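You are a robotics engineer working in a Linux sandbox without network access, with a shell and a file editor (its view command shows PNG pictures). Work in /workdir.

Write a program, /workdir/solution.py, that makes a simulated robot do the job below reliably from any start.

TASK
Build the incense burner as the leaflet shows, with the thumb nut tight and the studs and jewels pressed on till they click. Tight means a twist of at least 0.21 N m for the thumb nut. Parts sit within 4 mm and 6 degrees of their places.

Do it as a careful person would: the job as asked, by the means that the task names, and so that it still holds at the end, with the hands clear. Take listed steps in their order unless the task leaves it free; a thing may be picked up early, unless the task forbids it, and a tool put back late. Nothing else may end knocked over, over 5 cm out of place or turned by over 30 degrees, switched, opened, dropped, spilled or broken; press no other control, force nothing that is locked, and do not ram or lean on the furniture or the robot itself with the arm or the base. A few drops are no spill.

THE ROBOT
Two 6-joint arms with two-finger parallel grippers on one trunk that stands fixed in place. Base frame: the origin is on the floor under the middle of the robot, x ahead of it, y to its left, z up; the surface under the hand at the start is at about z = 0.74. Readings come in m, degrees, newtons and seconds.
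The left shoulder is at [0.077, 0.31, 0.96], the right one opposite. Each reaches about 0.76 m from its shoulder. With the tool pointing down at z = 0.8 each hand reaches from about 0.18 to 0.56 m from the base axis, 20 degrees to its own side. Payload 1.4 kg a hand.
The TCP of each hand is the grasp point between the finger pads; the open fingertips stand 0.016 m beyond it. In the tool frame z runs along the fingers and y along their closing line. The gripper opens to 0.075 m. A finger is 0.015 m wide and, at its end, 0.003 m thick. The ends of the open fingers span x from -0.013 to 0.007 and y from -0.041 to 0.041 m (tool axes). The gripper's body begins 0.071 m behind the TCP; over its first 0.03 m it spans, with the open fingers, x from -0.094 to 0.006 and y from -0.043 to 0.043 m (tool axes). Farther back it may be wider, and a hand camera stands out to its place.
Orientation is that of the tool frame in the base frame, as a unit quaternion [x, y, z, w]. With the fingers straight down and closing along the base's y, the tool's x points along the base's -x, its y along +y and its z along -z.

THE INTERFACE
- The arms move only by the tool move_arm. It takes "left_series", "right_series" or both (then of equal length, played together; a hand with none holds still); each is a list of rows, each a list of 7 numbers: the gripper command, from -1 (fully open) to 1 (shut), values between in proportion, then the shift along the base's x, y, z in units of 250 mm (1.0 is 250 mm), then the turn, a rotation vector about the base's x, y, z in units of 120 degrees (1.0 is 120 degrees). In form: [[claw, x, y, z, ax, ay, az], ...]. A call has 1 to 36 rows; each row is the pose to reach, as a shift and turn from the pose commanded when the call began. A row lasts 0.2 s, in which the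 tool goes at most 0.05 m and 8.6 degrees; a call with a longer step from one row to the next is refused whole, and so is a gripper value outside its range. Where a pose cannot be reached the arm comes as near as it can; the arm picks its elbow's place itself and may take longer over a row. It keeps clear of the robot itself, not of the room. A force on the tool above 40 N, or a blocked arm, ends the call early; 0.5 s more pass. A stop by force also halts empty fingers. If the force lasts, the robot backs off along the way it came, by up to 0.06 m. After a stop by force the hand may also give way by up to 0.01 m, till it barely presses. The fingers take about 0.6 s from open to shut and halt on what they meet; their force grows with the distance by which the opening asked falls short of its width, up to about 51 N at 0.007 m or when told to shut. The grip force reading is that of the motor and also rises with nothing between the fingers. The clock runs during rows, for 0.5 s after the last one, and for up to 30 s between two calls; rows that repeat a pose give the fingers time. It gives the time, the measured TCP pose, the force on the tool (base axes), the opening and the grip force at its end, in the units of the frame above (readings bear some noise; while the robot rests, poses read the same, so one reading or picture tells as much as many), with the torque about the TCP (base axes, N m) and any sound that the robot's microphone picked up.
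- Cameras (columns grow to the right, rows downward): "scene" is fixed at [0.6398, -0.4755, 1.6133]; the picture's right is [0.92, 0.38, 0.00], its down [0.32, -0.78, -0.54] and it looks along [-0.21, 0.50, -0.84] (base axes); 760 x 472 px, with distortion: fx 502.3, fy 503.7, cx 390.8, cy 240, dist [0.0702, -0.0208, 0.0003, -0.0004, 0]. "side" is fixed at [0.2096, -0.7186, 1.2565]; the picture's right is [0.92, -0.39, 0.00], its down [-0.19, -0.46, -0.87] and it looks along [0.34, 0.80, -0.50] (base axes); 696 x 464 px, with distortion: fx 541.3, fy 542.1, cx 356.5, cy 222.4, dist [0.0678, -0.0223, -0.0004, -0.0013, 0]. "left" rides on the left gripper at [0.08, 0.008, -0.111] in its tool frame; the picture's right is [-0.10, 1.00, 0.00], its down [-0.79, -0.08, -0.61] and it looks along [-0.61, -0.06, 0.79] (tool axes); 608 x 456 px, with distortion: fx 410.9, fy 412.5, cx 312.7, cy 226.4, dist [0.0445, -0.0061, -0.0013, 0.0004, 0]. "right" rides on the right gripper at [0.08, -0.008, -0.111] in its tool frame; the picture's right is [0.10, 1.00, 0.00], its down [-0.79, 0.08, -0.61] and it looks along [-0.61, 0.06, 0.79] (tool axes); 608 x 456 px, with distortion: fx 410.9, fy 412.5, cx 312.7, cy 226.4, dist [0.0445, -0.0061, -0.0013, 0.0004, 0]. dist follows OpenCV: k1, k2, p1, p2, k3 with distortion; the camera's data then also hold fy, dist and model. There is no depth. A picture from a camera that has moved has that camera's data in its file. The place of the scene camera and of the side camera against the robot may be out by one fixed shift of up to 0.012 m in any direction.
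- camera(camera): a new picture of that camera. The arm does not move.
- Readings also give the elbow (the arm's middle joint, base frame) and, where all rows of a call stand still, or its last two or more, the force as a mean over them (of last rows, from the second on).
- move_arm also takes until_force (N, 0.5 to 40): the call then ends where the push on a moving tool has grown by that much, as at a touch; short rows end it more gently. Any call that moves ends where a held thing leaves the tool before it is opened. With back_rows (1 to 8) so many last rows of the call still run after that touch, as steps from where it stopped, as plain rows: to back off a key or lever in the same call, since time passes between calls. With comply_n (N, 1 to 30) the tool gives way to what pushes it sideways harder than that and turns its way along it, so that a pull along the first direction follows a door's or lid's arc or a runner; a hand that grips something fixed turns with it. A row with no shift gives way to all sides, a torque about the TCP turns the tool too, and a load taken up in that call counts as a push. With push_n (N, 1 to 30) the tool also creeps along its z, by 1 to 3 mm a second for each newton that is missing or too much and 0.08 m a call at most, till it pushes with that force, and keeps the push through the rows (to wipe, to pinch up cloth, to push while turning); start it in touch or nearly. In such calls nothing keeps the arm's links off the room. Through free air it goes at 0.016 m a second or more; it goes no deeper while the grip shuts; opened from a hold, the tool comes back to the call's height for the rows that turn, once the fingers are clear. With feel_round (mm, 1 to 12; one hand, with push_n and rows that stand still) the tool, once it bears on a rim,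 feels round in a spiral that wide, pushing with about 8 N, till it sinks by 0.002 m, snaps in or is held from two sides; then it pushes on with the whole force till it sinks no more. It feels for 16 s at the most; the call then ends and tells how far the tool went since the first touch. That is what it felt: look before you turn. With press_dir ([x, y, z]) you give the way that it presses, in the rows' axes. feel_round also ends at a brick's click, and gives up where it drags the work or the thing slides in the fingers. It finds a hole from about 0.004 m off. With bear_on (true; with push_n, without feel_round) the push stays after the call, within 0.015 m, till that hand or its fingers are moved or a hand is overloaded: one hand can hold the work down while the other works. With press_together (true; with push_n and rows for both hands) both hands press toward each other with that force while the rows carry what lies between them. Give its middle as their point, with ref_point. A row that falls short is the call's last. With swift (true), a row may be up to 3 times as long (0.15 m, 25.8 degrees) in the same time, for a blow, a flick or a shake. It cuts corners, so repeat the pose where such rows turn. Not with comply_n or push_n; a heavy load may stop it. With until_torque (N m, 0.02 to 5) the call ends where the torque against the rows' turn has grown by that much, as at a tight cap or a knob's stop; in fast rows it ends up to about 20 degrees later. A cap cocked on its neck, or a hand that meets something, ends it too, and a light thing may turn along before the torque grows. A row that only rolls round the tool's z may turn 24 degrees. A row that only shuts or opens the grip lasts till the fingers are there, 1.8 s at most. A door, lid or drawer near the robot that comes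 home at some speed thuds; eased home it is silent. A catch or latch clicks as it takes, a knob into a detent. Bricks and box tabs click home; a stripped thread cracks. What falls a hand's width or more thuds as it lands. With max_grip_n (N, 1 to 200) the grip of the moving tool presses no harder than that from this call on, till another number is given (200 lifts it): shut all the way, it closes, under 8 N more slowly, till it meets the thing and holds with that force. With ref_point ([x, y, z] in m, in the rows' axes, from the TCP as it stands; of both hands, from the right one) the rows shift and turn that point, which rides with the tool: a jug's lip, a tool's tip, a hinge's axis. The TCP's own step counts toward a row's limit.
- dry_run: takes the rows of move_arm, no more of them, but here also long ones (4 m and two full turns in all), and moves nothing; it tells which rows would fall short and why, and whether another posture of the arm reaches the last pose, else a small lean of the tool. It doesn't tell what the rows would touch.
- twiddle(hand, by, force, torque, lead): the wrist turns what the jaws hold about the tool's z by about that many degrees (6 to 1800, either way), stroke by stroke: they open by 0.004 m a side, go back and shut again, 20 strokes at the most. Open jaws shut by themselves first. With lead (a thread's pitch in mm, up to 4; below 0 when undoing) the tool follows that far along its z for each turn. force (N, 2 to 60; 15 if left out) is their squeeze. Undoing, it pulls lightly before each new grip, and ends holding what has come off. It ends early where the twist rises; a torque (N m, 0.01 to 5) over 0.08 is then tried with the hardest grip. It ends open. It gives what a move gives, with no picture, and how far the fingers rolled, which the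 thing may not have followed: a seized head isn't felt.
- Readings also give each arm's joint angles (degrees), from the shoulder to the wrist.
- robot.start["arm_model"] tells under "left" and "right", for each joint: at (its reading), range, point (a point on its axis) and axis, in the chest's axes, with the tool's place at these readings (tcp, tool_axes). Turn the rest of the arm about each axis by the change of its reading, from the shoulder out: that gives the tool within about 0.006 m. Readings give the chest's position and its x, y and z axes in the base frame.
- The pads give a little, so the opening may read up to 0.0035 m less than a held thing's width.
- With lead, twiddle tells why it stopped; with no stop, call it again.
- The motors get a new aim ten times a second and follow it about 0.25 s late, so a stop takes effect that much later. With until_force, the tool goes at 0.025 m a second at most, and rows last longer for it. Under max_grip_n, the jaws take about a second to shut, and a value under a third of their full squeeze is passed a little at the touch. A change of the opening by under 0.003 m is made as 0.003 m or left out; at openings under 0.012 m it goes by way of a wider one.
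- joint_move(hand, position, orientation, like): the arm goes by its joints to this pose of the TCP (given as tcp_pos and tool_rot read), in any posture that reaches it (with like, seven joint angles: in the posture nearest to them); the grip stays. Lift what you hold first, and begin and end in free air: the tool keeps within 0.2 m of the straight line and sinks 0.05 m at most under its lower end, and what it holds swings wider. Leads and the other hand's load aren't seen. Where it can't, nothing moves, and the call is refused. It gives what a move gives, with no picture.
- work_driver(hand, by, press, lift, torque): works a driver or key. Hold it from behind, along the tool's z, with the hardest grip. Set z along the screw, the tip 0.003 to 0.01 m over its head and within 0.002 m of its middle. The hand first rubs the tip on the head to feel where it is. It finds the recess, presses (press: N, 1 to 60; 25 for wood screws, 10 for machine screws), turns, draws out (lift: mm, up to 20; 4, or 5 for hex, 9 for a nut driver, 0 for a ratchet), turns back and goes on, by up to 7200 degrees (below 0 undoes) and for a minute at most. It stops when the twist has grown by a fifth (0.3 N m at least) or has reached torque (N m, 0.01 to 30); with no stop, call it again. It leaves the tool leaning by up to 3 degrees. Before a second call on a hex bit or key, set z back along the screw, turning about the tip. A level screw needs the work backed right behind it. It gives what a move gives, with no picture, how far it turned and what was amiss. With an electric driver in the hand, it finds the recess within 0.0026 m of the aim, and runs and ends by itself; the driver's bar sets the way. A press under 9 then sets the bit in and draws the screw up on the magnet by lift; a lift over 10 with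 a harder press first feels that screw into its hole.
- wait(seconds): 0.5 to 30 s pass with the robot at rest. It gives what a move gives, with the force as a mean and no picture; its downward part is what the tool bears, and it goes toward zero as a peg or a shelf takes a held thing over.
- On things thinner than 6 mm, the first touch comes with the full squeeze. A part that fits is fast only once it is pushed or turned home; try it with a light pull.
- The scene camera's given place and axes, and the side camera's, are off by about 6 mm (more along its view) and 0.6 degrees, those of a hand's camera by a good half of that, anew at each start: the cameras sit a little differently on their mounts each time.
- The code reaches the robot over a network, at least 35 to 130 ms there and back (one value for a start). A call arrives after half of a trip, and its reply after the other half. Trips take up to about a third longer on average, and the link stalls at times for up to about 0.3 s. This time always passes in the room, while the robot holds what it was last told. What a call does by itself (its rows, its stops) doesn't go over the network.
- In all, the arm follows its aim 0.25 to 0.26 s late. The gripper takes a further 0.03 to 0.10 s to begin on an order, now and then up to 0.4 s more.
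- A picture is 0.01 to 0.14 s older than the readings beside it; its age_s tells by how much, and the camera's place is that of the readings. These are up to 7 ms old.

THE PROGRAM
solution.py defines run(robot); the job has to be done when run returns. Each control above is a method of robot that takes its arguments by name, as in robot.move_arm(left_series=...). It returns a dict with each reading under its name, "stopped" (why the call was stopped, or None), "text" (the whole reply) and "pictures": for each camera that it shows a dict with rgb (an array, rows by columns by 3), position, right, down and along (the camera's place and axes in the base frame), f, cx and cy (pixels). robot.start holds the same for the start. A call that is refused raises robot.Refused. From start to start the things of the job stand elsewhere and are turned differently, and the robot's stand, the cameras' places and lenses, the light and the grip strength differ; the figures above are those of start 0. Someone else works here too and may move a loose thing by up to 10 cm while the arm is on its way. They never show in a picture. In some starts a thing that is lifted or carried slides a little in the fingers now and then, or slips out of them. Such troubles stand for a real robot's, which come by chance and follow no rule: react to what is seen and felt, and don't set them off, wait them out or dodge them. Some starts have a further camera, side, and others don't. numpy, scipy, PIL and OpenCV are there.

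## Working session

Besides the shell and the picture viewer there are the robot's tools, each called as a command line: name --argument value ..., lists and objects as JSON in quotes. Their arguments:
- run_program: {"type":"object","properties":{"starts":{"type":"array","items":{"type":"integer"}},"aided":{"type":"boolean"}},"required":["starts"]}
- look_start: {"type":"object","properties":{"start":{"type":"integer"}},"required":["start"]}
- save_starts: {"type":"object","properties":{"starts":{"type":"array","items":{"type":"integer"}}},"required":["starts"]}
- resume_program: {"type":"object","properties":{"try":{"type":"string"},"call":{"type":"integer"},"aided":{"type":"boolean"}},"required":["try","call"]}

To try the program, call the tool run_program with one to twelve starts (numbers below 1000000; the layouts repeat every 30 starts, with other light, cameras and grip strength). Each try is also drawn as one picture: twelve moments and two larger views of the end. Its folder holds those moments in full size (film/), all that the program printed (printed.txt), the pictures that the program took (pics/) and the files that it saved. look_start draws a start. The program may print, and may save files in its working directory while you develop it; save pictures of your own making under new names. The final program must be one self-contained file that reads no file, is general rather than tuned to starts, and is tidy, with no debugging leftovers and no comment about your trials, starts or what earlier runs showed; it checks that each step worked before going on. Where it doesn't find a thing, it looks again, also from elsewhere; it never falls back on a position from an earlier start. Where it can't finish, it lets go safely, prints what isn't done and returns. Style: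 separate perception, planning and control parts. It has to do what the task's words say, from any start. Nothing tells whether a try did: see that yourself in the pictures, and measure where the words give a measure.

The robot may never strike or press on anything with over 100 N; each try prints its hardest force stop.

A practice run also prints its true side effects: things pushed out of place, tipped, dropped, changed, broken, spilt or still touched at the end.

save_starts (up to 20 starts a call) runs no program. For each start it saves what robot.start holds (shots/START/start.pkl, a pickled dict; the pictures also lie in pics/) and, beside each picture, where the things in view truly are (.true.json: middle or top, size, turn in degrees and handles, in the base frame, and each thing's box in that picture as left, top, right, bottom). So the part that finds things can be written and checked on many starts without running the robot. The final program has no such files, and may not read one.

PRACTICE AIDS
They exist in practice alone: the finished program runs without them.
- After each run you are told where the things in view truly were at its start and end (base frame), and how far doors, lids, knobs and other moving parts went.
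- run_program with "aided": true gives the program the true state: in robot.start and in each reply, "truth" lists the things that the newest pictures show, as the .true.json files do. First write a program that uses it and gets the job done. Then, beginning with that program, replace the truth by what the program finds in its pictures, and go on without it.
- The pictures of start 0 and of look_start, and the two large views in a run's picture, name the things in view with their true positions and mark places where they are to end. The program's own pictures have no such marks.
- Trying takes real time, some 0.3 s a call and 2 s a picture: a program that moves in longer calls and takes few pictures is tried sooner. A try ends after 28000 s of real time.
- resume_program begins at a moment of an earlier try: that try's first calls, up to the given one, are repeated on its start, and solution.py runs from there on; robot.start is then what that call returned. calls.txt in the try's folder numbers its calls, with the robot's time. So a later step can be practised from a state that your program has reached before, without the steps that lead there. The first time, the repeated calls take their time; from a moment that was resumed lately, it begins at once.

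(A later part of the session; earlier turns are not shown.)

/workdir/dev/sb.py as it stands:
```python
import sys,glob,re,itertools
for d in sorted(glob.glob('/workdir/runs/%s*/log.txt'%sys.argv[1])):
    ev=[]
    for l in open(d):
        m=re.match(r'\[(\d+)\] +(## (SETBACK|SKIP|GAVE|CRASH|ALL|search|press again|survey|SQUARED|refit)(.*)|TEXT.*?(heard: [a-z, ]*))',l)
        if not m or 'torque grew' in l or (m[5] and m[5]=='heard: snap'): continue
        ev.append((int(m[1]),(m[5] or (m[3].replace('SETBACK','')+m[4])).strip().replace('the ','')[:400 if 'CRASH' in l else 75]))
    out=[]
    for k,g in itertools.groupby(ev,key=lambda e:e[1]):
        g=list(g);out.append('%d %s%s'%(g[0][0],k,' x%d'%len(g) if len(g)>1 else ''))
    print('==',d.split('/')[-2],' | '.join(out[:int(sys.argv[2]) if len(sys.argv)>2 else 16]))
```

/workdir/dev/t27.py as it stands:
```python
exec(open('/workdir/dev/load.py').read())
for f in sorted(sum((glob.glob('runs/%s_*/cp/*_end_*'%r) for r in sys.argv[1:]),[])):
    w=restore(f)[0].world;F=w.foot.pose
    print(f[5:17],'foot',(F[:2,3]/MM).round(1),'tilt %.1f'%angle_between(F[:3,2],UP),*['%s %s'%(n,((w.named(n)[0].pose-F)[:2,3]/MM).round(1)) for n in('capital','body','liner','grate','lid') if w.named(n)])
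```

run_program --starts '[197,201,202,203,204,205,206,207,208,209,210,211]'

```text
start 197: the program ran to its end; ended at 1734 s after 1221 calls; force stops 0; side effects: none; picture: runs/036_start197/film.png
truly, at the start (base frame, m): burner foot middle [0.5, 0.218, 0.822], turned -90.0 degrees; brass band middle [0.49, 0.509, 0.745], turned -76.0 degrees; turned bead middle [0.304, 0.479, 0.756], turned 91.0 degrees; brass band middle [0.59, 0.644, 0.745], turned -79.0 degrees; flared neck middle [0.569, 0.505, 0.752], turned 2.0 degrees; square capital middle [0.5, 0.388, 0.753], turned -98.0 degrees; thick washer middle [0.667, 0.466, 0.743], turned 113.0 degrees; burner body middle [0.565, 0.071, 0.79], turned -104.0 degrees; brass liner middle [0.671, -0.126, 0.758], turned -149.0 degrees; iron grate middle [0.514, -0.068, 0.75], turned 86.0 degrees; pierced lid middle [0.339, 0.221, 0.766], turned 91.0 degrees; thumb nut middle [0.399, 0.626, 0.747], turned -108.0 degrees; brass corner stud middle [0.419, 0.442, 0.749], turned 31.0 degrees; red jewel middle [0.58, 0.321, 0.746], turned 144.0 degrees; brass corner stud middle [0.42, -0.12, 0.749], turned 24.0 degrees; red jewel middle [0.333, -0.055, 0.746], turned 90.0 degrees
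truly, at the end (base frame, m): burner foot middle [0.364, -0.155, 0.822], turned -90.0 degrees; brass band middle [0.364, -0.156, 0.789], turned -135.0 degrees; turned bead middle [0.363, -0.156, 0.81], turned -29.0 degrees; brass band middle [0.363, -0.155, 0.831], turned 177.0 degrees; square capital middle [0.364, -0.155, 0.872], turned 180.0 degrees; thick washer middle [0.364, -0.155, 0.888], turned 35.0 degrees; burner body middle [0.364, -0.154, 0.919], turned -90.0 degrees; brass liner middle [0.364, -0.155, 0.944], turned -180.0 degrees; iron grate middle [0.363, -0.155, 0.94], turned 41.0 degrees; pierced lid middle [0.364, -0.155, 0.981], turned 0.0 degrees; thumb nut middle [0.364, -0.155, 0.899], turned 103.0 degrees; brass corner stud middle [0.422, -0.097, 0.761], turned -109.0 degrees; red jewel middle [0.402, -0.155, 0.776], turned 96.0 degrees; brass corner stud middle [0.306, -0.097, 0.761], turned -168.0 degrees; red jewel middle [0.327, -0.155, 0.776], turned -175.0 degrees; brass corner stud middle [0.306, -0.213, 0.761], turned -47.0 degrees

start 201: the program ran to its end; ended at 1122 s after 795 calls; force stops 0; side effects: bu nut is still touched; picture: runs/036_start201/film.png
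truly, at the start (base frame, m): burner foot middle [0.495, -0.08, 0.822], turned 78.0 degrees; brass band middle [0.312, 0.266, 0.745], turned -164.0 degrees; turned bead middle [0.457, 0.364, 0.756], turned -170.0 degrees; brass band middle [0.439, 0.166, 0.745], turned -40.0 degrees; flared neck middle [0.4, 0.25, 0.752], turned 95.0 degrees; square capital middle [0.543, 0.074, 0.753], turned -99.0 degrees; thick washer middle [0.635, 0.259, 0.743], turned 169.0 degrees; burner body middle [0.538, -0.261, 0.79], turned -107.0 degrees; brass liner middle [0.608, -0.422, 0.758], turned -37.0 degrees; iron grate middle [0.48, -0.44, 0.75], turned 66.0 degrees; pierced lid middle [0.303, -0.1, 0.766], turned -151.0 degrees; thumb nut middle [0.492, 0.247, 0.747], turned 172.0 degrees; brass corner stud middle [0.32, 0.04, 0.749], turned 36.0 degrees; red jewel middle [0.335, -0.007, 0.746], turned -84.0 degrees; brass corner stud middle [0.229, -0.11, 0.749], turned -89.0 degrees; red jewel middle [0.187, -0.217, 0.746], turned -83.0 degrees
truly, at the end (base frame, m): burner foot middle [0.37, 0.04, 0.822], turned 89.0 degrees; brass band middle [0.371, 0.04, 0.789], turned 136.0 degrees; turned bead middle [0.37, 0.04, 0.81], turned 70.0 degrees; brass band middle [0.371, 0.04, 0.831], turned -117.0 degrees; flared neck middle [0.37, 0.04, 0.848], turned 63.0 degrees; square capital middle [0.369, 0.04, 0.873], turned -91.0 degrees; thick washer middle [0.369, 0.04, 0.889], turned 122.0 degrees; burner body middle [0.538, -0.261, 0.79], turned -107.0 degrees; brass liner middle [0.608, -0.422, 0.758], turned -37.0 degrees; iron grate middle [0.48, -0.44, 0.75], turned 66.0 degrees; pierced lid middle [0.303, -0.1, 0.766], turned -151.0 degrees; thumb nut middle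 [0.528, 0.008, 0.748], turned 99.0 degrees; brass corner stud middle [0.428, 0.097, 0.762], turned -86.0 degrees; red jewel middle [0.332, 0.041, 0.776], turned 169.0 degrees; brass corner stud middle [0.312, 0.099, 0.761], turned -121.0 degrees; red jewel middle [0.37, 0.078, 0.776], turned -8.0 degrees

start 202: the program ran to its end; ended at 2069 s after 1524 calls; force stops 0; side effects: none; picture: runs/036_start202/film.png
truly, at the start (base frame, m): burner foot middle [0.51, -0.048, 0.822], turned 171.0 degrees; brass band middle [0.295, -0.107, 0.745], turned -154.0 degrees; turned bead middle [0.454, 0.24, 0.756], turned -33.0 degrees; brass band middle [0.397, 0.355, 0.745], turned -92.0 degrees; flared neck middle [0.316, 0.042, 0.752], turned 125.0 degrees; square capital middle [0.539, 0.417, 0.753], turned -173.0 degrees; thick washer middle [0.546, 0.288, 0.743], turned -4.0 degrees; burner body middle [0.63, -0.25, 0.79], turned -79.0 degrees; brass liner middle [0.584, -0.446, 0.758], turned -71.0 degrees; iron grate middle [0.514, -0.284, 0.75], turned -158.0 degrees; pierced lid middle [0.469, -0.188, 0.766], turned 120.0 degrees; thumb nut middle [0.46, 0.085, 0.747], turned 170.0 degrees; brass corner stud middle [0.406, -0.395, 0.749], turned -58.0 degrees; red jewel middle [0.326, 0.107, 0.746], turned -25.0 degrees; brass corner stud middle [0.381, -0.097, 0.749], turned 17.0 degrees; red jewel middle [0.448, -0.273, 0.746], turned 85.0 degrees
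truly, at the end (base frame, m): burner foot middle [0.37, 0.033, 0.822], turned 179.0 degrees; turned bead middle [0.37, 0.033, 0.81], turned -152.0 degrees; brass band middle [0.371, 0.033, 0.789], turned 117.0 degrees; flared neck middle [0.369, 0.032, 0.848], turned 144.0 degrees; square capital middle [0.37, 0.033, 0.872], turned -177.0 degrees; thick washer middle [0.371, 0.033, 0.888], turned -58.0 degrees; burner body middle [0.369, 0.031, 0.919], turned -87.0 degrees; brass liner middle [0.366, 0.033, 0.944], turned -90.0 degrees; iron grate middle [0.364, 0.032, 0.94], turned -96.0 degrees; pierced lid middle [0.365, 0.034, 0.982], turned 180.0 degrees; brass corner stud middle [0.427, -0.026, 0.762], turned -176.0 degrees; red jewel middle [0.408, 0.032, 0.776], turned -127.0 degrees; brass corner stud middle [0.311, -0.024, 0.761], turned 100.0 degrees; red jewel middle [0.333, 0.033, 0.776], turned 28.0 degrees; brass corner stud middle [0.313, 0.092, 0.762], turned 2.0 degrees; brass corner stud middle [0.429, 0.09, 0.761], turned 32.0 degrees

start 203: the program ran to its end; ended at 1601 s after 1098 calls; force stops 0; side effects: none; picture: runs/036_start203/film.png
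truly, at the start (base frame, m): burner foot middle [0.5, 0.018, 0.822], turned -90.0 degrees; brass band middle [0.472, 0.365, 0.745], turned -179.0 degrees; turned bead middle [0.446, 0.273, 0.756], turned -7.0 degrees; brass band middle [0.344, 0.018, 0.745], turned 132.0 degrees; flared neck middle [0.376, 0.268, 0.752], turned 92.0 degrees; square capital middle [0.545, 0.215, 0.753], turned -174.0 degrees; thick washer middle [0.555, 0.459, 0.743], turned -146.0 degrees; burner body middle [0.63, -0.147, 0.79], turned -85.0 degrees; brass liner middle [0.629, -0.283, 0.758], turned -172.0 degrees; iron grate middle [0.313, -0.166, 0.75], turned 22.0 degrees; pierced lid middle [0.498, -0.105, 0.766], turned 176.0 degrees; thumb nut middle [0.612, 0.366, 0.747], turned 142.0 degrees; brass corner stud middle [0.323, 0.145, 0.749], turned -35.0 degrees; red jewel middle [0.535, 0.304, 0.746], turned 7.0 degrees; brass corner stud middle [0.537, -0.222, 0.749], turned -38.0 degrees; red jewel middle [0.57, 0.136, 0.746], turned 132.0 degrees
truly, at the end (base frame, m): burner foot middle [0.364, 0.056, 0.822], turned 179.0 degrees; brass band middle [0.365, 0.055, 0.831], turned 151.0 degrees; turned bead middle [0.365, 0.056, 0.81], turned -98.0 degrees; brass band middle [0.366, 0.056, 0.789], turned -80.0 degrees; square capital middle [0.364, 0.056, 0.872], turned 180.0 degrees; thick washer middle [0.365, 0.055, 0.888], turned 158.0 degrees; burner body middle [0.366, 0.056, 0.919], turned -90.0 degrees; brass liner middle [0.365, 0.057, 0.944], turned -90.0 degrees; pierced lid middle [0.364, 0.057, 0.981], turned 180.0 degrees; thumb nut middle [0.364, 0.056, 0.899], turned 93.0 degrees; brass corner stud middle [0.307, 0.114, 0.762], turned 42.0 degrees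; red jewel middle [0.327, 0.056, 0.776], turned -141.0 degrees; brass corner stud middle [0.422, -0.003, 0.761], turned 146.0 degrees; red jewel middle [0.364, 0.018, 0.776], turned 19.0 degrees; brass corner stud middle [0.306, -0.002, 0.762], turned -141.0 degrees; red jewel middle [0.365, 0.093, 0.776], turned -141.0 degrees

start 204: the program ran to its end; ended at 1477 s after 993 calls; force stops 1, the hardest at 40 N; side effects: none; picture: runs/036_start204/film.png
truly, at the start (base frame, m): burner foot middle [0.5, 0.068, 0.822], turned -90.0 degrees; brass band middle [0.435, 0.184, 0.745], turned 54.0 degrees; turned bead middle [0.339, 0.371, 0.756], turned -76.0 degrees; brass band middle [0.476, -0.048, 0.745], turned 95.0 degrees; flared neck middle [0.497, 0.416, 0.752], turned 51.0 degrees; square capital middle [0.634, 0.302, 0.753], turned -139.0 degrees; thick washer middle [0.667, 0.413, 0.743], turned -166.0 degrees; burner body middle [0.582, -0.082, 0.79], turned -120.0 degrees; brass liner middle [0.755, -0.206, 0.758], turned 131.0 degrees; iron grate middle [0.477, -0.13, 0.75], turned 23.0 degrees; pierced lid middle [0.424, -0.312, 0.766], turned 77.0 degrees; thumb nut middle [0.66, 0.118, 0.747], turned 165.0 degrees; brass corner stud middle [0.556, -0.179, 0.749], turned -48.0 degrees; red jewel middle [0.354, 0.18, 0.746], turned -7.0 degrees; brass corner stud middle [0.348, 0.134, 0.749], turned 10.0 degrees; red jewel middle [0.625, 0.202, 0.746], turned -112.0 degrees
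truly, at the end (base frame, m): burner foot middle [0.352, 0.065, 0.822], turned 180.0 degrees; brass band middle [0.352, 0.067, 0.789], turned -128.0 degrees; turned bead middle [0.353, 0.065, 0.81], turned 134.0 degrees; brass band middle [0.351, 0.065, 0.831], turned 96.0 degrees; flared neck middle [0.352, 0.064, 0.848], turned -8.0 degrees; square capital middle [0.352, 0.065, 0.872], turned 90.0 degrees; thick washer middle [0.352, 0.065, 0.888], turned 139.0 degrees; burner body middle [0.352, 0.064, 0.919], turned -90.0 degrees; brass liner middle [0.351, 0.065, 0.944], turned -180.0 degrees; iron grate middle [0.35, 0.064, 0.94], turned 38.0 degrees; pierced lid middle [0.351, 0.064, 0.981], turned 90.0 degrees; thumb nut middle [0.352, 0.065, 0.899], turned 167.0 degrees; brass corner stud middle [0.294, 0.124, 0.761], turned 41.0 degrees; red jewel middle [0.314, 0.066, 0.776], turned -138.0 degrees; brass corner stud middle [0.41, 0.123, 0.761], turned -33.0 degrees; red jewel middle [0.352, 0.103, 0.776], turned -34.0 degrees

start 205: the program ran to its end; ended at 1445 s after 1020 calls; force stops 0; side effects: none; picture: runs/036_start205/film.png
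truly, at the start (base frame, m): burner foot middle [0.5, 0.068, 0.822], turned -90.0 degrees; brass band middle [0.507, 0.244, 0.745], turned -160.0 degrees; turned bead middle [0.411, 0.491, 0.756], turned 108.0 degrees; brass band middle [0.565, 0.383, 0.745], turned 26.0 degrees; flared neck middle [0.319, 0.276, 0.752], turned -76.0 degrees; square capital middle [0.656, 0.237, 0.753], turned -84.0 degrees; thick washer middle [0.382, 0.128, 0.743], turned -124.0 degrees; burner body middle [0.637, -0.096, 0.79], turned 75.0 degrees; brass liner middle [0.498, -0.153, 0.758], turned 74.0 degrees; iron grate middle [0.318, -0.065, 0.75], turned -81.0 degrees; pierced lid middle [0.654, 0.11, 0.766], turned 100.0 degrees; thumb nut middle [0.449, 0.295, 0.747], turned -91.0 degrees; brass corner stud middle [0.388, -0.269, 0.749], turned -20.0 degrees; red jewel middle [0.374, 0.352, 0.746], turned -160.0 degrees; brass corner stud middle [0.656, -0.188, 0.749], turned 57.0 degrees; red jewel middle [0.382, 0.076, 0.746], turned -167.0 degrees
truly, at the end (base frame, m): burner foot middle [0.378, 0.06, 0.822], turned -180.0 degrees; brass band middle [0.376, 0.06, 0.789], turned -172.0 degrees; turned bead middle [0.377, 0.059, 0.81], turned 138.0 degrees; brass band middle [0.378, 0.06, 0.831], turned -16.0 degrees; flared neck middle [0.377, 0.06, 0.848], turned -107.0 degrees; square capital middle [0.377, 0.06, 0.872], turned -89.0 degrees; thick washer middle [0.377, 0.059, 0.888], turned -151.0 degrees; burner body middle [0.377, 0.058, 0.919], turned 91.0 degrees; brass liner middle [0.377, 0.059, 0.944], turned -179.0 degrees; iron grate middle [0.377, 0.057, 0.94], turned -80.0 degrees; pierced lid middle [0.377, 0.06, 0.981], turned 92.0 degrees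; thumb nut middle [0.378, 0.06, 0.899], turned 162.0 degrees; brass corner stud middle [0.32, 0.002, 0.762], turned 38.0 degrees; red jewel middle [0.377, 0.097, 0.776], turned 169.0 degrees; brass corner stud middle [0.435, 0.118, 0.762], turned 36.0 degrees; red jewel middle [0.415, 0.06, 0.776], turned -174.0 degrees

start 206: the program ran to its end; ended at 1541 s after 1019 calls; force stops 0; side effects: none; picture: runs/036_start206/film.png
truly, at the start (base frame, m): burner foot middle [0.5, 0.018, 0.822], turned -90.0 degrees; brass band middle [0.606, 0.115, 0.745], turned -176.0 degrees; turned bead middle [0.624, 0.278, 0.756], turned 123.0 degrees; brass band middle [0.433, 0.14, 0.745], turned -150.0 degrees; flared neck middle [0.607, 0.424, 0.752], turned -179.0 degrees; square capital middle [0.32, 0.196, 0.753], turned 90.0 degrees; thick washer middle [0.531, 0.435, 0.743], turned -3.0 degrees; burner body middle [0.686, -0.196, 0.79], turned -131.0 degrees; brass liner middle [0.697, -0.335, 0.758], turned -149.0 degrees; iron grate middle [0.556, -0.277, 0.75], turned 19.0 degrees; pierced lid middle [0.317, -0.254, 0.766], turned -128.0 degrees; thumb nut middle [0.449, 0.292, 0.747], turned -87.0 degrees; brass corner stud middle [0.428, -0.347, 0.749], turned -8.0 degrees; red jewel middle [0.355, 0.018, 0.746], turned -134.0 degrees; brass corner stud middle [0.433, -0.112, 0.749], turned -142.0 degrees; red jewel middle [0.536, -0.139, 0.746], turned -105.0 degrees
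truly, at the end (base frame, m): burner foot middle [0.367, 0.045, 0.822], turned 179.0 degrees; brass band middle [0.368, 0.044, 0.831], turned 169.0 degrees; turned bead middle [0.367, 0.045, 0.81], turned 108.0 degrees; brass band middle [0.367, 0.046, 0.789], turned 60.0 degrees; flared neck middle [0.367, 0.044, 0.848], turned 121.0 degrees; square capital middle [0.367, 0.045, 0.872], turned 90.0 degrees; thick washer middle [0.367, 0.045, 0.888], turned -75.0 degrees; burner body middle [0.368, 0.045, 0.919], turned -91.0 degrees; brass liner middle [0.367, 0.044, 0.944], turned -91.0 degrees; iron grate middle [0.368, 0.043, 0.94], turned 78.0 degrees; pierced lid middle [0.367, 0.043, 0.981], turned -1.0 degrees; thumb nut middle [0.367, 0.045, 0.899], turned -120.0 degrees; brass corner stud middle [0.425, -0.013, 0.761], turned 109.0 degrees; red jewel middle [0.405, 0.045, 0.776], turned 161.0 degrees; brass corner stud middle [0.31, 0.104, 0.761], turned 100.0 degrees; red jewel middle [0.368, 0.082, 0.776], turned -76.0 degrees

start 207: the program ran to its end; ended at 1624 s after 1093 calls; force stops 0; side effects: none; picture: runs/036_start207/film.png
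truly, at the start (base frame, m): burner foot middle [0.481, 0.119, 0.822], turned -169.0 degrees; brass band middle [0.336, 0.152, 0.745], turned -105.0 degrees; turned bead middle [0.488, 0.531, 0.756], turned -128.0 degrees; brass band middle [0.306, -0.003, 0.745], turned 56.0 degrees; flared neck middle [0.445, 0.274, 0.752], turned 89.0 degrees; square capital middle [0.6, 0.28, 0.753], turned -89.0 degrees; thick washer middle [0.468, 0.4, 0.743], turned -95.0 degrees; burner body middle [0.611, -0.055, 0.79], turned -90.0 degrees; brass liner middle [0.491, -0.253, 0.758], turned 29.0 degrees; iron grate middle [0.474, -0.038, 0.75], turned -153.0 degrees; pierced lid middle [0.333, -0.241, 0.766], turned -126.0 degrees; thumb nut middle [0.561, 0.402, 0.747], turned 105.0 degrees; brass corner stud middle [0.608, -0.244, 0.749], turned 170.0 degrees; red jewel middle [0.621, 0.368, 0.746], turned 66.0 degrees; brass corner stud middle [0.365, 0.111, 0.749], turned 84.0 degrees; red jewel middle [0.415, 0.474, 0.746], turned 152.0 degrees
truly, at the end (base frame, m): burner foot middle [0.371, 0.089, 0.822], turned 90.0 degrees; brass band middle [0.371, 0.09, 0.789], turned -169.0 degrees; turned bead middle [0.371, 0.09, 0.81], turned 155.0 degrees; brass band middle [0.37, 0.089, 0.831], turned 95.0 degrees; flared neck middle [0.371, 0.089, 0.848], turned 59.0 degrees; square capital middle [0.371, 0.089, 0.872], turned -90.0 degrees; thick washer middle [0.371, 0.089, 0.888], turned -151.0 degrees; burner body middle [0.371, 0.089, 0.919], turned -90.0 degrees; brass liner middle [0.37, 0.089, 0.944], turned 90.0 degrees; iron grate middle [0.37, 0.09, 0.94], turned -153.0 degrees; pierced lid middle [0.369, 0.09, 0.981], turned -1.0 degrees; thumb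 nut middle [0.371, 0.089, 0.899], turned 162.0 degrees; brass corner stud middle [0.313, 0.148, 0.762], turned 101.0 degrees; red jewel middle [0.37, 0.052, 0.776], turned -44.0 degrees; brass corner stud middle [0.428, 0.031, 0.761], turned -5.0 degrees; red jewel middle [0.408, 0.089, 0.776], turned 38.0 degrees

start 208: the program ran to its end; ended at 1462 s after 1021 calls; force stops 0; side effects: none; picture: runs/036_start208/film.png
truly, at the start (base frame, m): burner foot middle [0.5, 0.068, 0.822], turned -90.0 degrees; brass band middle [0.371, 0.03, 0.745], turned -136.0 degrees; turned bead middle [0.621, 0.504, 0.756], turned -46.0 degrees; brass band middle [0.61, -0.014, 0.745], turned -115.0 degrees; flared neck middle [0.485, 0.336, 0.752], turned 70.0 degrees; square capital middle [0.61, 0.262, 0.753], turned -99.0 degrees; thick washer middle [0.428, 0.409, 0.743], turned -119.0 degrees; burner body middle [0.613, -0.101, 0.79], turned -180.0 degrees; brass liner middle [0.486, -0.179, 0.758], turned 83.0 degrees; iron grate middle [0.658, 0.111, 0.75], turned -80.0 degrees; pierced lid middle [0.582, -0.232, 0.766], turned -91.0 degrees; thumb nut middle [0.387, 0.235, 0.747], turned 42.0 degrees; brass corner stud middle [0.516, -0.039, 0.749], turned 32.0 degrees; red jewel middle [0.284, 0.239, 0.746], turned 13.0 degrees; brass corner stud middle [0.344, 0.164, 0.749], turned 155.0 degrees; red jewel middle [0.424, 0.314, 0.746], turned 43.0 degrees
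truly, at the end (base frame, m): burner foot middle [0.386, 0.026, 0.822], turned 180.0 degrees; brass band middle [0.387, 0.026, 0.831], turned 176.0 degrees; turned bead middle [0.386, 0.027, 0.81], turned -95.0 degrees; flared neck middle [0.386, 0.025, 0.847], turned 41.0 degrees; square capital middle [0.386, 0.026, 0.872], turned -89.0 degrees; thick washer middle [0.386, 0.025, 0.888], turned -176.0 degrees; burner body middle [0.386, 0.026, 0.919], turned -179.0 degrees; brass liner middle [0.385, 0.026, 0.944], turned 91.0 degrees; iron grate middle [0.385, 0.026, 0.94], turned -94.0 degrees; pierced lid middle [0.386, 0.025, 0.981], turned -90.0 degrees; thumb nut middle [0.386, 0.026, 0.899], turned 23.0 degrees; brass corner stud middle [0.444, 0.084, 0.762], turned 55.0 degrees; red jewel middle [0.386, 0.063, 0.776], turned 51.0 degrees; brass corner stud middle [0.328, 0.084, 0.762], turned -119.0 degrees; red jewel middle [0.386, -0.012, 0.776], turned -79.0 degrees; brass corner stud middle [0.444, -0.032, 0.762], turned -125.0 degrees

start 209: the program ran to its end; ended at 1476 s after 1025 calls; force stops 0; side effects: none; picture: runs/036_start209/film.png
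truly, at the start (base frame, m): burner foot middle [0.5, -0.082, 0.822], turned -90.0 degrees; brass band middle [0.305, -0.071, 0.745], turned -85.0 degrees; turned bead middle [0.443, 0.054, 0.756], turned 97.0 degrees; brass band middle [0.476, -0.266, 0.745], turned 169.0 degrees; flared neck middle [0.532, 0.323, 0.752], turned 53.0 degrees; square capital middle [0.573, 0.104, 0.753], turned -178.0 degrees; thick washer middle [0.492, 0.15, 0.743], turned -117.0 degrees; burner body middle [0.629, -0.23, 0.79], turned 133.0 degrees; brass liner middle [0.672, -0.418, 0.758], turned 102.0 degrees; iron grate middle [0.316, -0.366, 0.75], turned 95.0 degrees; pierced lid middle [0.326, -0.19, 0.766], turned 101.0 degrees; thumb nut middle [0.436, 0.13, 0.747], turned 44.0 degrees; brass corner stud middle [0.436, -0.181, 0.749], turned 163.0 degrees; red jewel middle [0.517, -0.179, 0.746], turned 1.0 degrees; brass corner stud middle [0.387, -0.061, 0.749], turned 141.0 degrees; red jewel middle [0.375, 0.056, 0.746], turned -111.0 degrees
truly, at the end (base frame, m): burner foot middle [0.379, -0.053, 0.822], turned 90.0 degrees; brass band middle [0.38, -0.053, 0.789], turned 137.0 degrees; turned bead middle [0.379, -0.054, 0.81], turned -173.0 degrees; brass band middle [0.38, -0.053, 0.831], turned 160.0 degrees; flared neck middle [0.38, -0.054, 0.847], turned -7.0 degrees; square capital middle [0.379, -0.053, 0.872], turned 91.0 degrees; thick washer middle [0.379, -0.053, 0.888], turned -143.0 degrees; burner body middle [0.38, -0.053, 0.919], turned -178.0 degrees; brass liner middle [0.379, -0.053, 0.944], turned 92.0 degrees; iron grate middle [0.379, -0.053, 0.94], turned 172.0 degrees; pierced lid middle [0.379, -0.053, 0.981], turned 92.0 degrees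; thumb nut middle [0.379, -0.053, 0.899], turned 9.0 degrees; brass corner stud middle [0.321, 0.004, 0.761], turned 126.0 degrees; red jewel middle [0.417, -0.053, 0.776], turned 86.0 degrees; brass corner stud middle [0.322, -0.112, 0.761], turned -103.0 degrees; red jewel middle [0.379, -0.091, 0.776], turned -134.0 degrees

start 210: the program ran to its end; ended at 1446 s after 959 calls; force stops 0; side effects: none; picture: runs/036_start210/film.png
truly, at the start (base frame, m): burner foot middle [0.5, 0.018, 0.822], turned -90.0 degrees; brass band middle [0.386, 0.267, 0.745], turned -54.0 degrees; turned bead middle [0.473, 0.218, 0.756], turned 84.0 degrees; brass band middle [0.468, 0.153, 0.745], turned -20.0 degrees; flared neck middle [0.617, 0.318, 0.752], turned -56.0 degrees; square capital middle [0.562, 0.174, 0.753], turned -98.0 degrees; thick washer middle [0.47, 0.327, 0.743], turned -98.0 degrees; burner body middle [0.483, -0.287, 0.79], turned 172.0 degrees; brass liner middle [0.687, -0.225, 0.758], turned -71.0 degrees; iron grate middle [0.323, -0.145, 0.75], turned -74.0 degrees; pierced lid middle [0.621, -0.117, 0.766], turned 13.0 degrees; thumb nut middle [0.395, 0.191, 0.747], turned -48.0 degrees; brass corner stud middle [0.463, -0.119, 0.749], turned -60.0 degrees; red jewel middle [0.344, 0.075, 0.746], turned 11.0 degrees; brass corner stud middle [0.629, -0.023, 0.749], turned 75.0 degrees; red jewel middle [0.339, -0.205, 0.746], turned -173.0 degrees
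truly, at the end (base frame, m): burner foot middle [0.354, -0.014, 0.822], turned -1.0 degrees; brass band middle [0.353, -0.014, 0.789], turned 110.0 degrees; turned bead middle [0.355, -0.014, 0.81], turned -142.0 degrees; brass band middle [0.354, -0.014, 0.831], turned -50.0 degrees; flared neck middle [0.354, -0.015, 0.848], turned -102.0 degrees; square capital middle [0.354, -0.014, 0.872], turned -90.0 degrees; thick washer middle [0.354, -0.014, 0.888], turned -155.0 degrees; burner body middle [0.356, -0.013, 0.919], turned 179.0 degrees; brass liner middle [0.354, -0.013, 0.944], turned -91.0 degrees; iron grate middle [0.352, -0.014, 0.94], turned -75.0 degrees; pierced lid middle [0.352, -0.013, 0.981], turned -1.0 degrees; thumb nut middle [0.354, -0.014, 0.899], turned 76.0 degrees; brass corner stud middle [0.413, 0.043, 0.761], turned 25.0 degrees; red jewel middle [0.317, -0.014, 0.776], turned 111.0 degrees; brass corner stud middle [0.296, -0.071, 0.761], turned -162.0 degrees; red jewel middle [0.392, -0.014, 0.776], turned -70.0 degrees

start 211: the program ran to its end; ended at 1756 s after 1130 calls; force stops 0; side effects: none; picture: runs/036_start211/film.png
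truly, at the start (base frame, m): burner foot middle [0.5, -0.032, 0.822], turned -90.0 degrees; brass band middle [0.386, 0.093, 0.745], turned 18.0 degrees; turned bead middle [0.527, 0.353, 0.756], turned -29.0 degrees; brass band middle [0.645, 0.02, 0.745], turned -134.0 degrees; flared neck middle [0.359, 0.167, 0.752], turned 165.0 degrees; square capital middle [0.56, 0.126, 0.753], turned -173.0 degrees; thick washer middle [0.515, 0.209, 0.743], turned -56.0 degrees; burner body middle [0.583, -0.25, 0.79], turned -73.0 degrees; brass liner middle [0.734, -0.405, 0.758], turned 56.0 degrees; iron grate middle [0.625, -0.055, 0.75], turned 143.0 degrees; pierced lid middle [0.465, -0.18, 0.766], turned -91.0 degrees; thumb nut middle [0.377, 0.241, 0.747], turned -164.0 degrees; brass corner stud middle [0.333, -0.264, 0.749], turned -131.0 degrees; red jewel middle [0.61, -0.142, 0.746], turned -90.0 degrees; brass corner stud middle [0.409, -0.431, 0.749], turned 20.0 degrees; red jewel middle [0.454, 0.167, 0.746], turned -175.0 degrees
truly, at the end (base frame, m): burner foot middle [0.363, 0.025, 0.822], turned -92.0 degrees; brass band middle [0.364, 0.026, 0.789], turned -71.0 degrees; turned bead middle [0.363, 0.025, 0.81], turned -90.0 degrees; brass band middle [0.364, 0.025, 0.831], turned -153.0 degrees; flared neck middle [0.363, 0.025, 0.847], turned -120.0 degrees; square capital middle [0.363, 0.025, 0.872], turned 179.0 degrees; thick washer middle [0.363, 0.025, 0.888], turned -99.0 degrees; burner body middle [0.364, 0.026, 0.919], turned -2.0 degrees; brass liner middle [0.363, 0.025, 0.944], turned 178.0 degrees; iron grate middle [0.363, 0.024, 0.94], turned -174.0 degrees; pierced lid middle [0.362, 0.025, 0.981], turned -92.0 degrees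; thumb nut middle [0.363, 0.025, 0.899], turned 58.0 degrees; brass corner stud middle [0.419, -0.034, 0.761], turned -110.0 degrees; red jewel middle [0.362, -0.012, 0.776], turned -127.0 degrees; brass corner stud middle [0.423, 0.082, 0.762], turned 47.0 degrees; red jewel middle [0.326, 0.027, 0.776], turned 55.0 degrees
```

```bash
cd /workdir && python dev/sb.py 036 | cut -c1-420; for s in runs/036_*; do echo -n "$s snaps $(grep -c 'heard: snap' $s/log.txt) pop $(grep -c 'pop' $s/log.txt); "; done; python dev/t27.py 036; ls runs/036_start201
```

```text
== 036_start197 37 survey [('neck', 7), ('liner', 7), ('body', 6), ('nut', 2)] [] | 1063 refit Squaring capital [-0.  -0.4 -0.3 -0.1  0.2 -6.1] | 1085 SQUARED -0.4 | 1183 refit Lifting grate [ 2.7 -0.5 -0.2 -0.2 -0.   0. ] | 1220 ALL DONE
== 036_start201 37 survey [('stud', 6), ('jewel', 5), ('jewel', 4), ('stud', 3)] [] | 759 heard: thud | 767 nut is not on its seat | 770 nut is not where it was | 770 search nut | 780 a pose is out of left arm's reach x17 | 795 could not fit 1 more nut: a pose is out of left arm's reach | 795 GAVE UP | 795 a pose is out of left arm's reach x5
== 036_start202 37 survey [('body', 7), ('liner', 7), ('stud', 7), ('lid', 6)] [] | 485 jewel cannot be taken as planned | 914 refit Squaring capital [ 0.8 -0.  -0.5  0.3  0.1 -6.1] | 935 SQUARED 0.3 | 1055 body does not find its way in | 1133 refit Lifting liner [ 0.3  0.1 -0.1  0.1  0.1  0.4] | 1152 refit Lifting liner [-0.2  0.4  0.2  0.1 -0.2 -0.1] | 1171 refit Lifting liner [ 0.7  1.   0.3  0.1 -0.2  0.6] | 1188
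== 036_start203 37 survey [] [] | 639 left arm was stopped (stopped in row 5 (left hand): held thing left tool; c | 639 search capital | 919 refit Squaring capital [ 0.4 -0.3  0.1 -0.6 -0.1 -6.2] | 941 SQUARED 0.2 | 1077 refit Lifting lid [ 2.5 -1.6  0.6 -0.1 -0.3  0.3] | 1097 ALL DONE
== 036_start204 37 survey [('body', 7), ('stud', 6)] [] | 631 left arm was stopped (stopped in row 2 (left hand): force on tool passed it | 845 refit Squaring capital [-1.4  0.2  0.3 -0.5 -0.2 -6.1] | 867 SQUARED 0.4 | 992 ALL DONE
== 036_start205 37 survey [('neck', 7), ('foot', 6), ('body', 6), ('liner', 5)] [] | 58 stud lies another way round | 192 right arm falls short of its aim | 265 stud is not where it was | 877 refit Squaring capital [ 0.2 -0.2 -0.2 -0.1 -0.  -6. ] | 898 SQUARED 1.0 | 1002 refit Lifting lid [-2.  -1.   0.6 -0.1  0.5 -0.9] | 1019 ALL DONE
== 036_start206 37 survey [('liner', 8), ('neck', 7)] [] | 273 stud is not where it was | 859 refit Squaring capital [-0.9 -0.3 -0.4 -0.  -0.2 -5.9] | 881 SQUARED 0.2 | 1018 ALL DONE
== 036_start207 37 survey [('neck', 7), ('lid', 7)] [] | 944 refit Squaring capital [-0.3  0.3 -0.2 -0.3 -0.2 -5.9] | 965 SQUARED 0.2 | 1073 refit Lifting lid [ 2.1  0.1  0.9 -0.3 -0.1  0.3] | 1092 ALL DONE
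== 036_start208 37 survey [('stud', 8), ('jewel', 7), ('jewel', 7), ('strip', 6)] [] | 82 stud is not where it was | 471 left arm was stopped (stopped in row 11 (left hand): held thing left tool;  | 575 search band | 888 refit Squaring capital [ 0.3  0.2 -0.5 -0.1  0.2 -6.1] | 909 SQUARED 0.6 | 1020 ALL DONE
== 036_start209 37 survey [('body', 8), ('stud', 8), ('neck', 6), ('foot', 5)] [] | 101 jewel is not where it was x2 | 295 stud is not where it was | 901 refit Squaring capital [-0.1  0.1 -0.5  0.1 -0.  -6.1] | 922 SQUARED 0.2 | 1024 ALL DONE
== 036_start210 37 survey [('liner', 8), ('foot', 8), ('lid', 7), ('jewel', 6), ('body', 6), ( | 155 stud cannot be taken as planned | 819 refit Squaring capital [-0.2 -0.  -0.3  0.1 -0.3 -6.4] | 840 SQUARED 0.4 | 880 liner is not in fingers | 958 ALL DONE
== 036_start211 37 survey [('neck', 8), ('foot', 7)] [] | 594 neck is not where it was | 594 search neck | 662 no further neck is to be seen | 662 search neck | 953 refit Squaring capital [ 0.5  1.1 -0.2 -0.1  0.3 -6.2] | 976 SQUARED 0.5 | 1100 right arm was stopped (stopped in row 5 (right hand): held thing left tool; | 1102 search lid | 1129 ALL DONE
runs/036_start197 snaps 8 pop 0; runs/036_start201 snaps 8 pop 0; runs/036_start202 snaps 8 pop 0; runs/036_start203 snaps 8 pop 0; runs/036_start204 snaps 8 pop 0; runs/036_start205 snaps 8 pop 0; runs/036_start206 snaps 8 pop 0; runs/036_start207 snaps 8 pop 0; runs/036_start208 snaps 8 pop 0; runs/036_start209 snaps 8 pop 0; runs/036_start210 snaps 8 pop 0; runs/036_start211 snaps 8 pop 0; 036_start197 foot [ 364.5 -162.2] tilt 0.2 capital [-0.3 -0.1] body [-0.4  0.6] liner [-0.   0.6] grate [-0.7  1. ] lid [1.6 0.2]
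036_start201 foot [372.5  50.7] tilt 0.4 capital [-0.4 -0.1] body [ 164.7 -304.3] liner [ 235.4 -464.9] grate [ 106.8 -484.4] lid [ -70.5 -143.6]
036_start202 foot [367.6  41.9] tilt 0.2 capital [ 3.7 -0. ] body [ 3.7 -0.1] liner [0.7 1.8] grate [-1.2  1.2] lid [1.4 0.8]
036_start203 foot [372.3  53.3] tilt 0.2 capital [0.  0.1] body [ 1.1 -0.4] liner [0.9 0.8] grate [-0.6  0.7] lid [ 1.4 -0.5]
036_start204 foot [359.9  65.8] tilt 0.2 capital [ 0.5 -0.3] body [ 0.9 -1.4] liner [-0.5 -0.3] grate [-1.2 -1. ] lid [ 0.7 -0.2]
036_start205 foot [370.7  58.7] tilt 0.1 capital [-0.6  0.2] body [-1.3 -1.2] liner [-1.4 -0.4] grate [-1.7 -1.7] lid [-0.6 -0.4]
036_start206 foot [370.2  42.4] tilt 0.1 capital [-0.4  0.6] body [0.2 1.5] liner [-0.7  0.5] grate [0.4 0.6] lid [-0.8  1.6]
036_start207 foot [370.4  90.3] tilt 0.2 capital [ 0.6 -0.1] body [ 0.9 -0.8] liner [-0.2 -0.8] grate [-0.3 -0.2] lid [ 0.7 -1.1]
036_start208 foot [385.9  29.3] tilt 0.3 capital [-0.1  0.3] body [-0.7  0.3] liner [-0.7  0.4] grate [-1.3 -0.3] lid [ 1.2 -0.4]
036_start209 foot [372.4 -59.9] tilt 0.2 capital [-0.  -0.2] body [ 0.6 -0. ] liner [0.6 0.2] grate [ 0.4 -0.1] lid [1.5 0.9]
036_start210 foot [363.1 -12.8] tilt 0.1 capital [0.4 0.2] body [1.4 1.4] liner [0.2 0.5] grate [-1.4  0.2] lid [0.7 1.5]
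036_start211 foot [370.9  23.3] tilt 0.1 capital [-0.3  0.8] body [0.5 1.9] liner [-0.4  0.6] grate [-0.9 -0.8] lid [0.1 1.2]
calls.txt
cp
film
film.png
fits.pkl
log.txt
moves.pkl
ov
pics
printed.txt
shots.pkl
solution.py
```

```bash
cd /workdir && cat dev/lg.sh; N=130 W=170 dev/lg.sh 036_start201 722 783 'fit left (foot|capital)'
```

```text
#!/bin/bash
# lg.sh run from to [exclude regex]
awk -v a=$2 -v b=$3 'match($0,/^\[[0-9]+\]/){n=substr($0,2,RLENGTH-2)+0} n>=a&&n<=b' /workdir/runs/$1/log.txt | grep -v "allow a turn\|~~\|\^^" | grep -v "${4:-zzzz}" | tr -s ' ' | sed 's/\[ /[/g;s/ \]/]/g;s/\. / /g;s/\.\]/]/g' | cut -c1-${W:-170} | head -${N:-70}
[722] nudge l [1.2 -1.4 8.1] -> [1.2 -1.6 3.1 -0.5 -0.7 -0.3] F [0.6, -0.8, 2.9]
[723] fit left capital n202 sup 0.74 surprise 0.4 [-0.1 -0.3 -0.2 -0.1 0 0]
[723] fit left foot n37 sup 0.75 surprise 1.0 [0 -0.1 -0.3 -0.1 -0.1 -0.1]
[723] fit left washer n170 sup 0.67 surprise 0.7 [0.2 -0.3 -0.2 0.1 -0.1 0]
[723] fit left washer n174 sup 0.65 surprise 1.1 [0.3 -0.9 0 -3.1 -0.4 -0]
[723] look washer AT [-1.6 -1.5 -17.7 -0.9 0.3 0] F [0.6, -0.8, 2.9]
[725] gap l 33.8 -> 34.4 0.0
[727] fit left capital n212 sup 0.77 surprise 1.1 [1.3 1.6 0.4 0.2 -0.1 0.1]
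[727] fit left foot n27 sup 0.68 surprise 2.5 [0.5 -0.1 0.6 0.1 0.2 0]
[727] fit left foot n28 sup 0.71 surprise 0.6 [1.7 -0.8 0.1 0.1 -0 -0.8]
[727] fit left washer n201 sup 0.66 surprise 2.4 [-0.4 -0.6 0.9 -0.2 -0.1 0]
[727] ## DONE washer [-1 -0.3 0.6 -0.1 0.1 0] cpu 116
[727] ## move nut left cost 0.2 tilt 0 [490 255 747] to [365 51 892]
[729] fit left foot None
[729] fit left foot None
[729] fit left nut n179 sup 0.60 surprise 2.4 [0.8 0.1 -3.5 0 0.1 0]
[729] fit left nut n178 sup 0.61 surprise 2.5 [0.9 0.1 -3.9 0 0.3 0]
[730] nudge l [0.2 -0.6 29.6] -> [-0.5 -0.3 -0.6 -0.1 0.3 0.1] F [-2.2, 0.2, 1.6]
[731] fit left foot None
[731] fit left foot None
[731] fit left nut n178 sup 0.57 surprise 1.9 [1.1 -0.9 -0.4 0.1 -0.1 -0]
[731] fit left nut n178 sup 0.57 surprise 0.8 [1.4 -1.1 -0.8 0 -0 -0]
[732] nudge l [-1.5 0.6 9.8] -> [1.2 0.2 0.1 0 0.2 -0] F [-0.5, 0.3, 0.5]
[733] gap l 0.0 -> 27.4 59.2
[734] fit left nut n158 sup 0.59 surprise 2.2 [-1 0.1 1.2 -0.3 -1.1 0]
[734] fit left nut n157 sup 0.64 surprise 2.1 [-2.4 0.5 3.2 -0.4 -0.1 0]
[736] fit left nut n160 sup 0.64 surprise 2.1 [-0.8 -0 1.3 -0.4 -0.3 0]
[736] fit left nut n162 sup 0.66 surprise 1.7 [-1.7 0.2 2.7 -1.2 0.4 0]
[736] ## fit nut left cost 0.2 tilt 0 [-45 36 72 68 -1 28]
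[738] fit left capital n171 sup 0.77 surprise 2.1 [-0.5 -1.5 2.1 0.1 -0.3 -0.3]
[738] fit left foot n36 sup 0.81 surprise 2.3 [-1.2 -0.6 0.7 -0.2 0.5 0]
[738] fit left nut n158 sup 0.65 surprise 2.0 [-0 0.7 1.3 -0.3 -0.1 0]
[738] fit left nut n157 sup 0.67 surprise 1.7 [-0.1 1.6 2.8 -0.2 -0.3 0]
[738] look nut AT [2.1 0 9.8 0 0.1 0] F [-1.5, 0.4, -0.5]
[739] turn 90 torque 0.03 F [0.6, 0.6, -0.3] roll -53
[740] fit left capital n172 sup 0.76 surprise 1.3 [1 0.8 -0.1 -0.1 -0 0.2]
[740] fit left foot n33 sup 0.83 surprise 1.4 [-0.6 -0.3 0.4 -0.1 0.1 0.1]
[740] fit left nut n143 sup 0.52 surprise 8.2 [-1.4 -0.5 -1.6 0.2 -0.2 -0]
[740] fit left nut n143 sup 0.56 surprise 1.5 [-0.4 -0.2 -3.4 1.2 -0.8 -0]
[740] look nut AT [-0.7 2.5 3.2 -1 -2.1 0] F [0.6, 0.6, -0.3]
[741] nudge l [-8.4 -1.4 0.3] -> [1.2 0.4 4.3 -0.3 -0.9 -0.1] F [-1.5, 0.8, -1.7]
[742] nudge l [1.2 0.4 4.3] -> [0.3 -0.3 -0.1 -0.1 0.2 0.2] F [-3.5, 1.5, -2.0]
[742] hover nut AT [-0.3 -5.7 2.9 0.2 0.1 0] F [-3.5, 1.5, -2.0]
[743] sink nut AT [0.9 -4.6 -6.1 0.4 0 0] F [-1.2, 0.5, -0.6]
[744] lean [-0 -0 -3] F [-0.7, -0.7, 0.5]
[745] fit left capital n142 sup 0.75 surprise 1.1 [-0.3 -0.5 -0.3 -0.4 0.3 -0]
[745] fit left foot n20 sup 0.84 surprise 1.3 [0.2 0.6 0.5 0.2 -0 0.1]
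[745] fit left nut n142 sup 0.53 surprise 0.8 [0.2 -0.1 0.1 -0.1 -0.5 -0]
[745] fit left nut n140 sup 0.54 surprise 0.7 [1 -0.1 -0.7 -0.3 -1.9 -0]
[745] look nut AT [1.1 -5.3 -7 -0 -0.4 -0] F [-0.7, -0.7, 0.5]
[746] lean [0 0 0] F [2.7, -2.6, 0.1]
[747] sink nut AT [-0.2 -5.9 5 -0.2 -0.1 0] F [-0.1, 0.5, -0.1]
[748] nudge l [5.8 -0.3 0] -> [0.6 1.5 0 0.2 0 0.5] F [1.1, -0.9, -0.1]
[748] hover nut AT [1.5 -0.6 5 0 -0.2 0] F [1.1, -0.9, -0.1]
[749] fit left capital n173 sup 0.77 surprise 0.8 [-0.5 -1 -0.6 -0.3 0.1 -0.1]
[749] fit left foot n24 sup 0.83 surprise 1.3 [0.2 0.5 0.3 0.3 -0.1 -0.1]
[749] fit left nut n142 sup 0.53 surprise 0.4 [0.1 -0.1 0 -0.1 -0.2 -0]
[749] fit left nut n141 sup 0.55 surprise 0.4 [0.5 -0.1 -0.5 -0.5 -1 -0]
[749] look nut AT [2.5 -1 5.3 -0.2 -0.1 0] F [1.1, -0.9, -0.1]
[750] nudge l [0.9 2.5 2.4] -> [-0.5 0.2 1.7 -0.3 -0.1 -0.1] F [-2.0, 1.9, -0.8]
[750] hover nut AT [0.1 0.4 4.7 -0.1 0.3 -0] F [-2.0, 1.9, -0.8]
[751] sink nut AT [-0.2 -0.6 -1.8 -0.3 0.5 -0] F [0.9, -0.2, -0.5]
[752] lean [-0 -0 -3] F [-0.6, -0.1, 0.2]
[753] lean [-0 -0 -7] F [1.4, -0.5, 5.5]
[754] fit left capital n176 sup 0.78 surprise 1.0 [0.1 0.7 -1.5 -0 0 -0.2]
[754] fit left foot n29 sup 0.84 surprise 1.8 [0.4 0.3 0.5 0.4 -0.2 0.2]
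[754] fit left nut n142 sup 0.53 surprise 0.3 [-0 0 0.1 0.1 -0.1 -0]
[754] fit left nut n141 sup 0.54 surprise 0.4 [0.7 0.1 -0.5 0.4 -1.6 -0]
[754] look nut AT [2.5 1.1 -5.3 -0.1 -0.6 0] F [1.4, -0.5, 5.5]
[756] turn -180 torque 0.01 F [2.4, -2.2, 6.1] roll 108
[757] lean [0 0 0] F [-0.2, -0.7, -1.7]
[759] TEXT move_arm None ['heard: thud']
[759] gap l 36.4 -> 36.7 0.0
[761] fit left capital n180 sup 0.75 surprise 1.6 [0.3 1.4 0 0.3 -0.7 -0.2]
[761] fit left foot n35 sup 0.84 surprise 1.5 [-0.3 0.1 0.5 0.2 -0 0.4]
[761] fit left nut n171 sup 0.24 surprise 3.4 [1.1 0.5 -4.9 -0.1 0.2 0]
[764] fit left capital n220 sup 0.77 surprise 0.9 [-0.8 0.4 -0.3 -0.1 0.1 0.2]
[764] fit left foot n42 sup 0.84 surprise 1.1 [0.2 -0.2 0.4 -0 -0 0.1]
[764] fit left nut n177 sup 0.28 surprise 2.5 [-1 -0.8 -1.5 0.3 -0.3 -0]
[767] fit right capital n228 sup 0.71 surprise 2.5 [6.6 -2.5 0 -0.1 -0.5 0.9]
[767] fit right foot n19 sup 0.85 surprise 1.8 [-0.3 0.8 0.2 0.1 -0.1 -0.1]
[767] fit right nut None
[767] ## SETBACK the nut is not on its seat
[767] ## move nut left cost -1.7 tilt 20 [626 269 747] to [420 280 740]
[770] fit left foot None
[770] fit left foot None
[770] fit left nut n177 sup 0.15 surprise 1.6 [0.7 5.2 0.5 0.2 -0.1 -0]
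[770] fit left nut n178 sup 0.14 surprise 1.0 [-2.8 4.1 0.8 0.1 -0.1 -0]
[770] fit left strip None
[770] fit left strip None
[770] fit left liner None
[770] fit left liner None
[770] fit left lid None
[770] fit left lid None
[770] fit left body None
[770] fit left body None
[770] ## SETBACK the nut is not where it was
[770] ## search nut
[772] fit left strip None
[772] fit left strip None
[772] fit left liner None
[772] fit left liner None
[772] fit left lid None
[772] fit left lid None
[772] fit left body None
[772] fit left body None
[772] fit left capital None
[772] fit left foot None
[772] fit left foot None
[775] fit right strip None
[775] fit right strip None
[775] fit right liner None
[775] fit right liner None
[775] fit right lid None
[775] fit right lid None
[775] fit right body None
[775] fit right body None
[775] ## move nut left cost 3.3 tilt 0 [521 19 747] to [366 51 892]
[778] fit left foot n111 sup 0.74 surprise 4.9 [13.3 -2.9 6.1 -0.7 -1.4 0]
[778] fit left foot n111 sup 0.74 surprise 3.3 [13.2 -2.9 6.5 -0.6 -0.9 -0]
[778] fit left nut n174 sup 0.56 surprise 2.8 [1.4 -2.6 -2 0 0.5 0]
[778] fit left nut n174 sup 0.57 surprise 2.7 [1.4 -2.6 -2.1 -0 0.6 0]
[779] nudge l [-11.8 5.6 16.1] -> [-1.5 1.2 -3.3 0.2 0.2 0] F [8.9, -4.3, -1.9]
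[780] fit left foot n80 sup 0.49 surprise 2.9 [2.1 1 -0.4 0.1 -0 -0]
[780] fit left foot n90 sup 0.80 surprise 1.8 [4.9 1.9 0.1 -0 -0.5 0.2]
[780] fit left nut n178 sup 0.25 surprise 1.3 [0.9 0.8 -0.1 0 0 -0]
[780] fit left nut n178 sup 0.67 surprise 2.0 [5.8 1.8 -1.3 0 0.2 -0]
[780] ## SETBACK a pose is out of the left arm's reach
[781] ## move nut left cost 7.0 tilt 0 [530 16 747] to [371 52 892]
```

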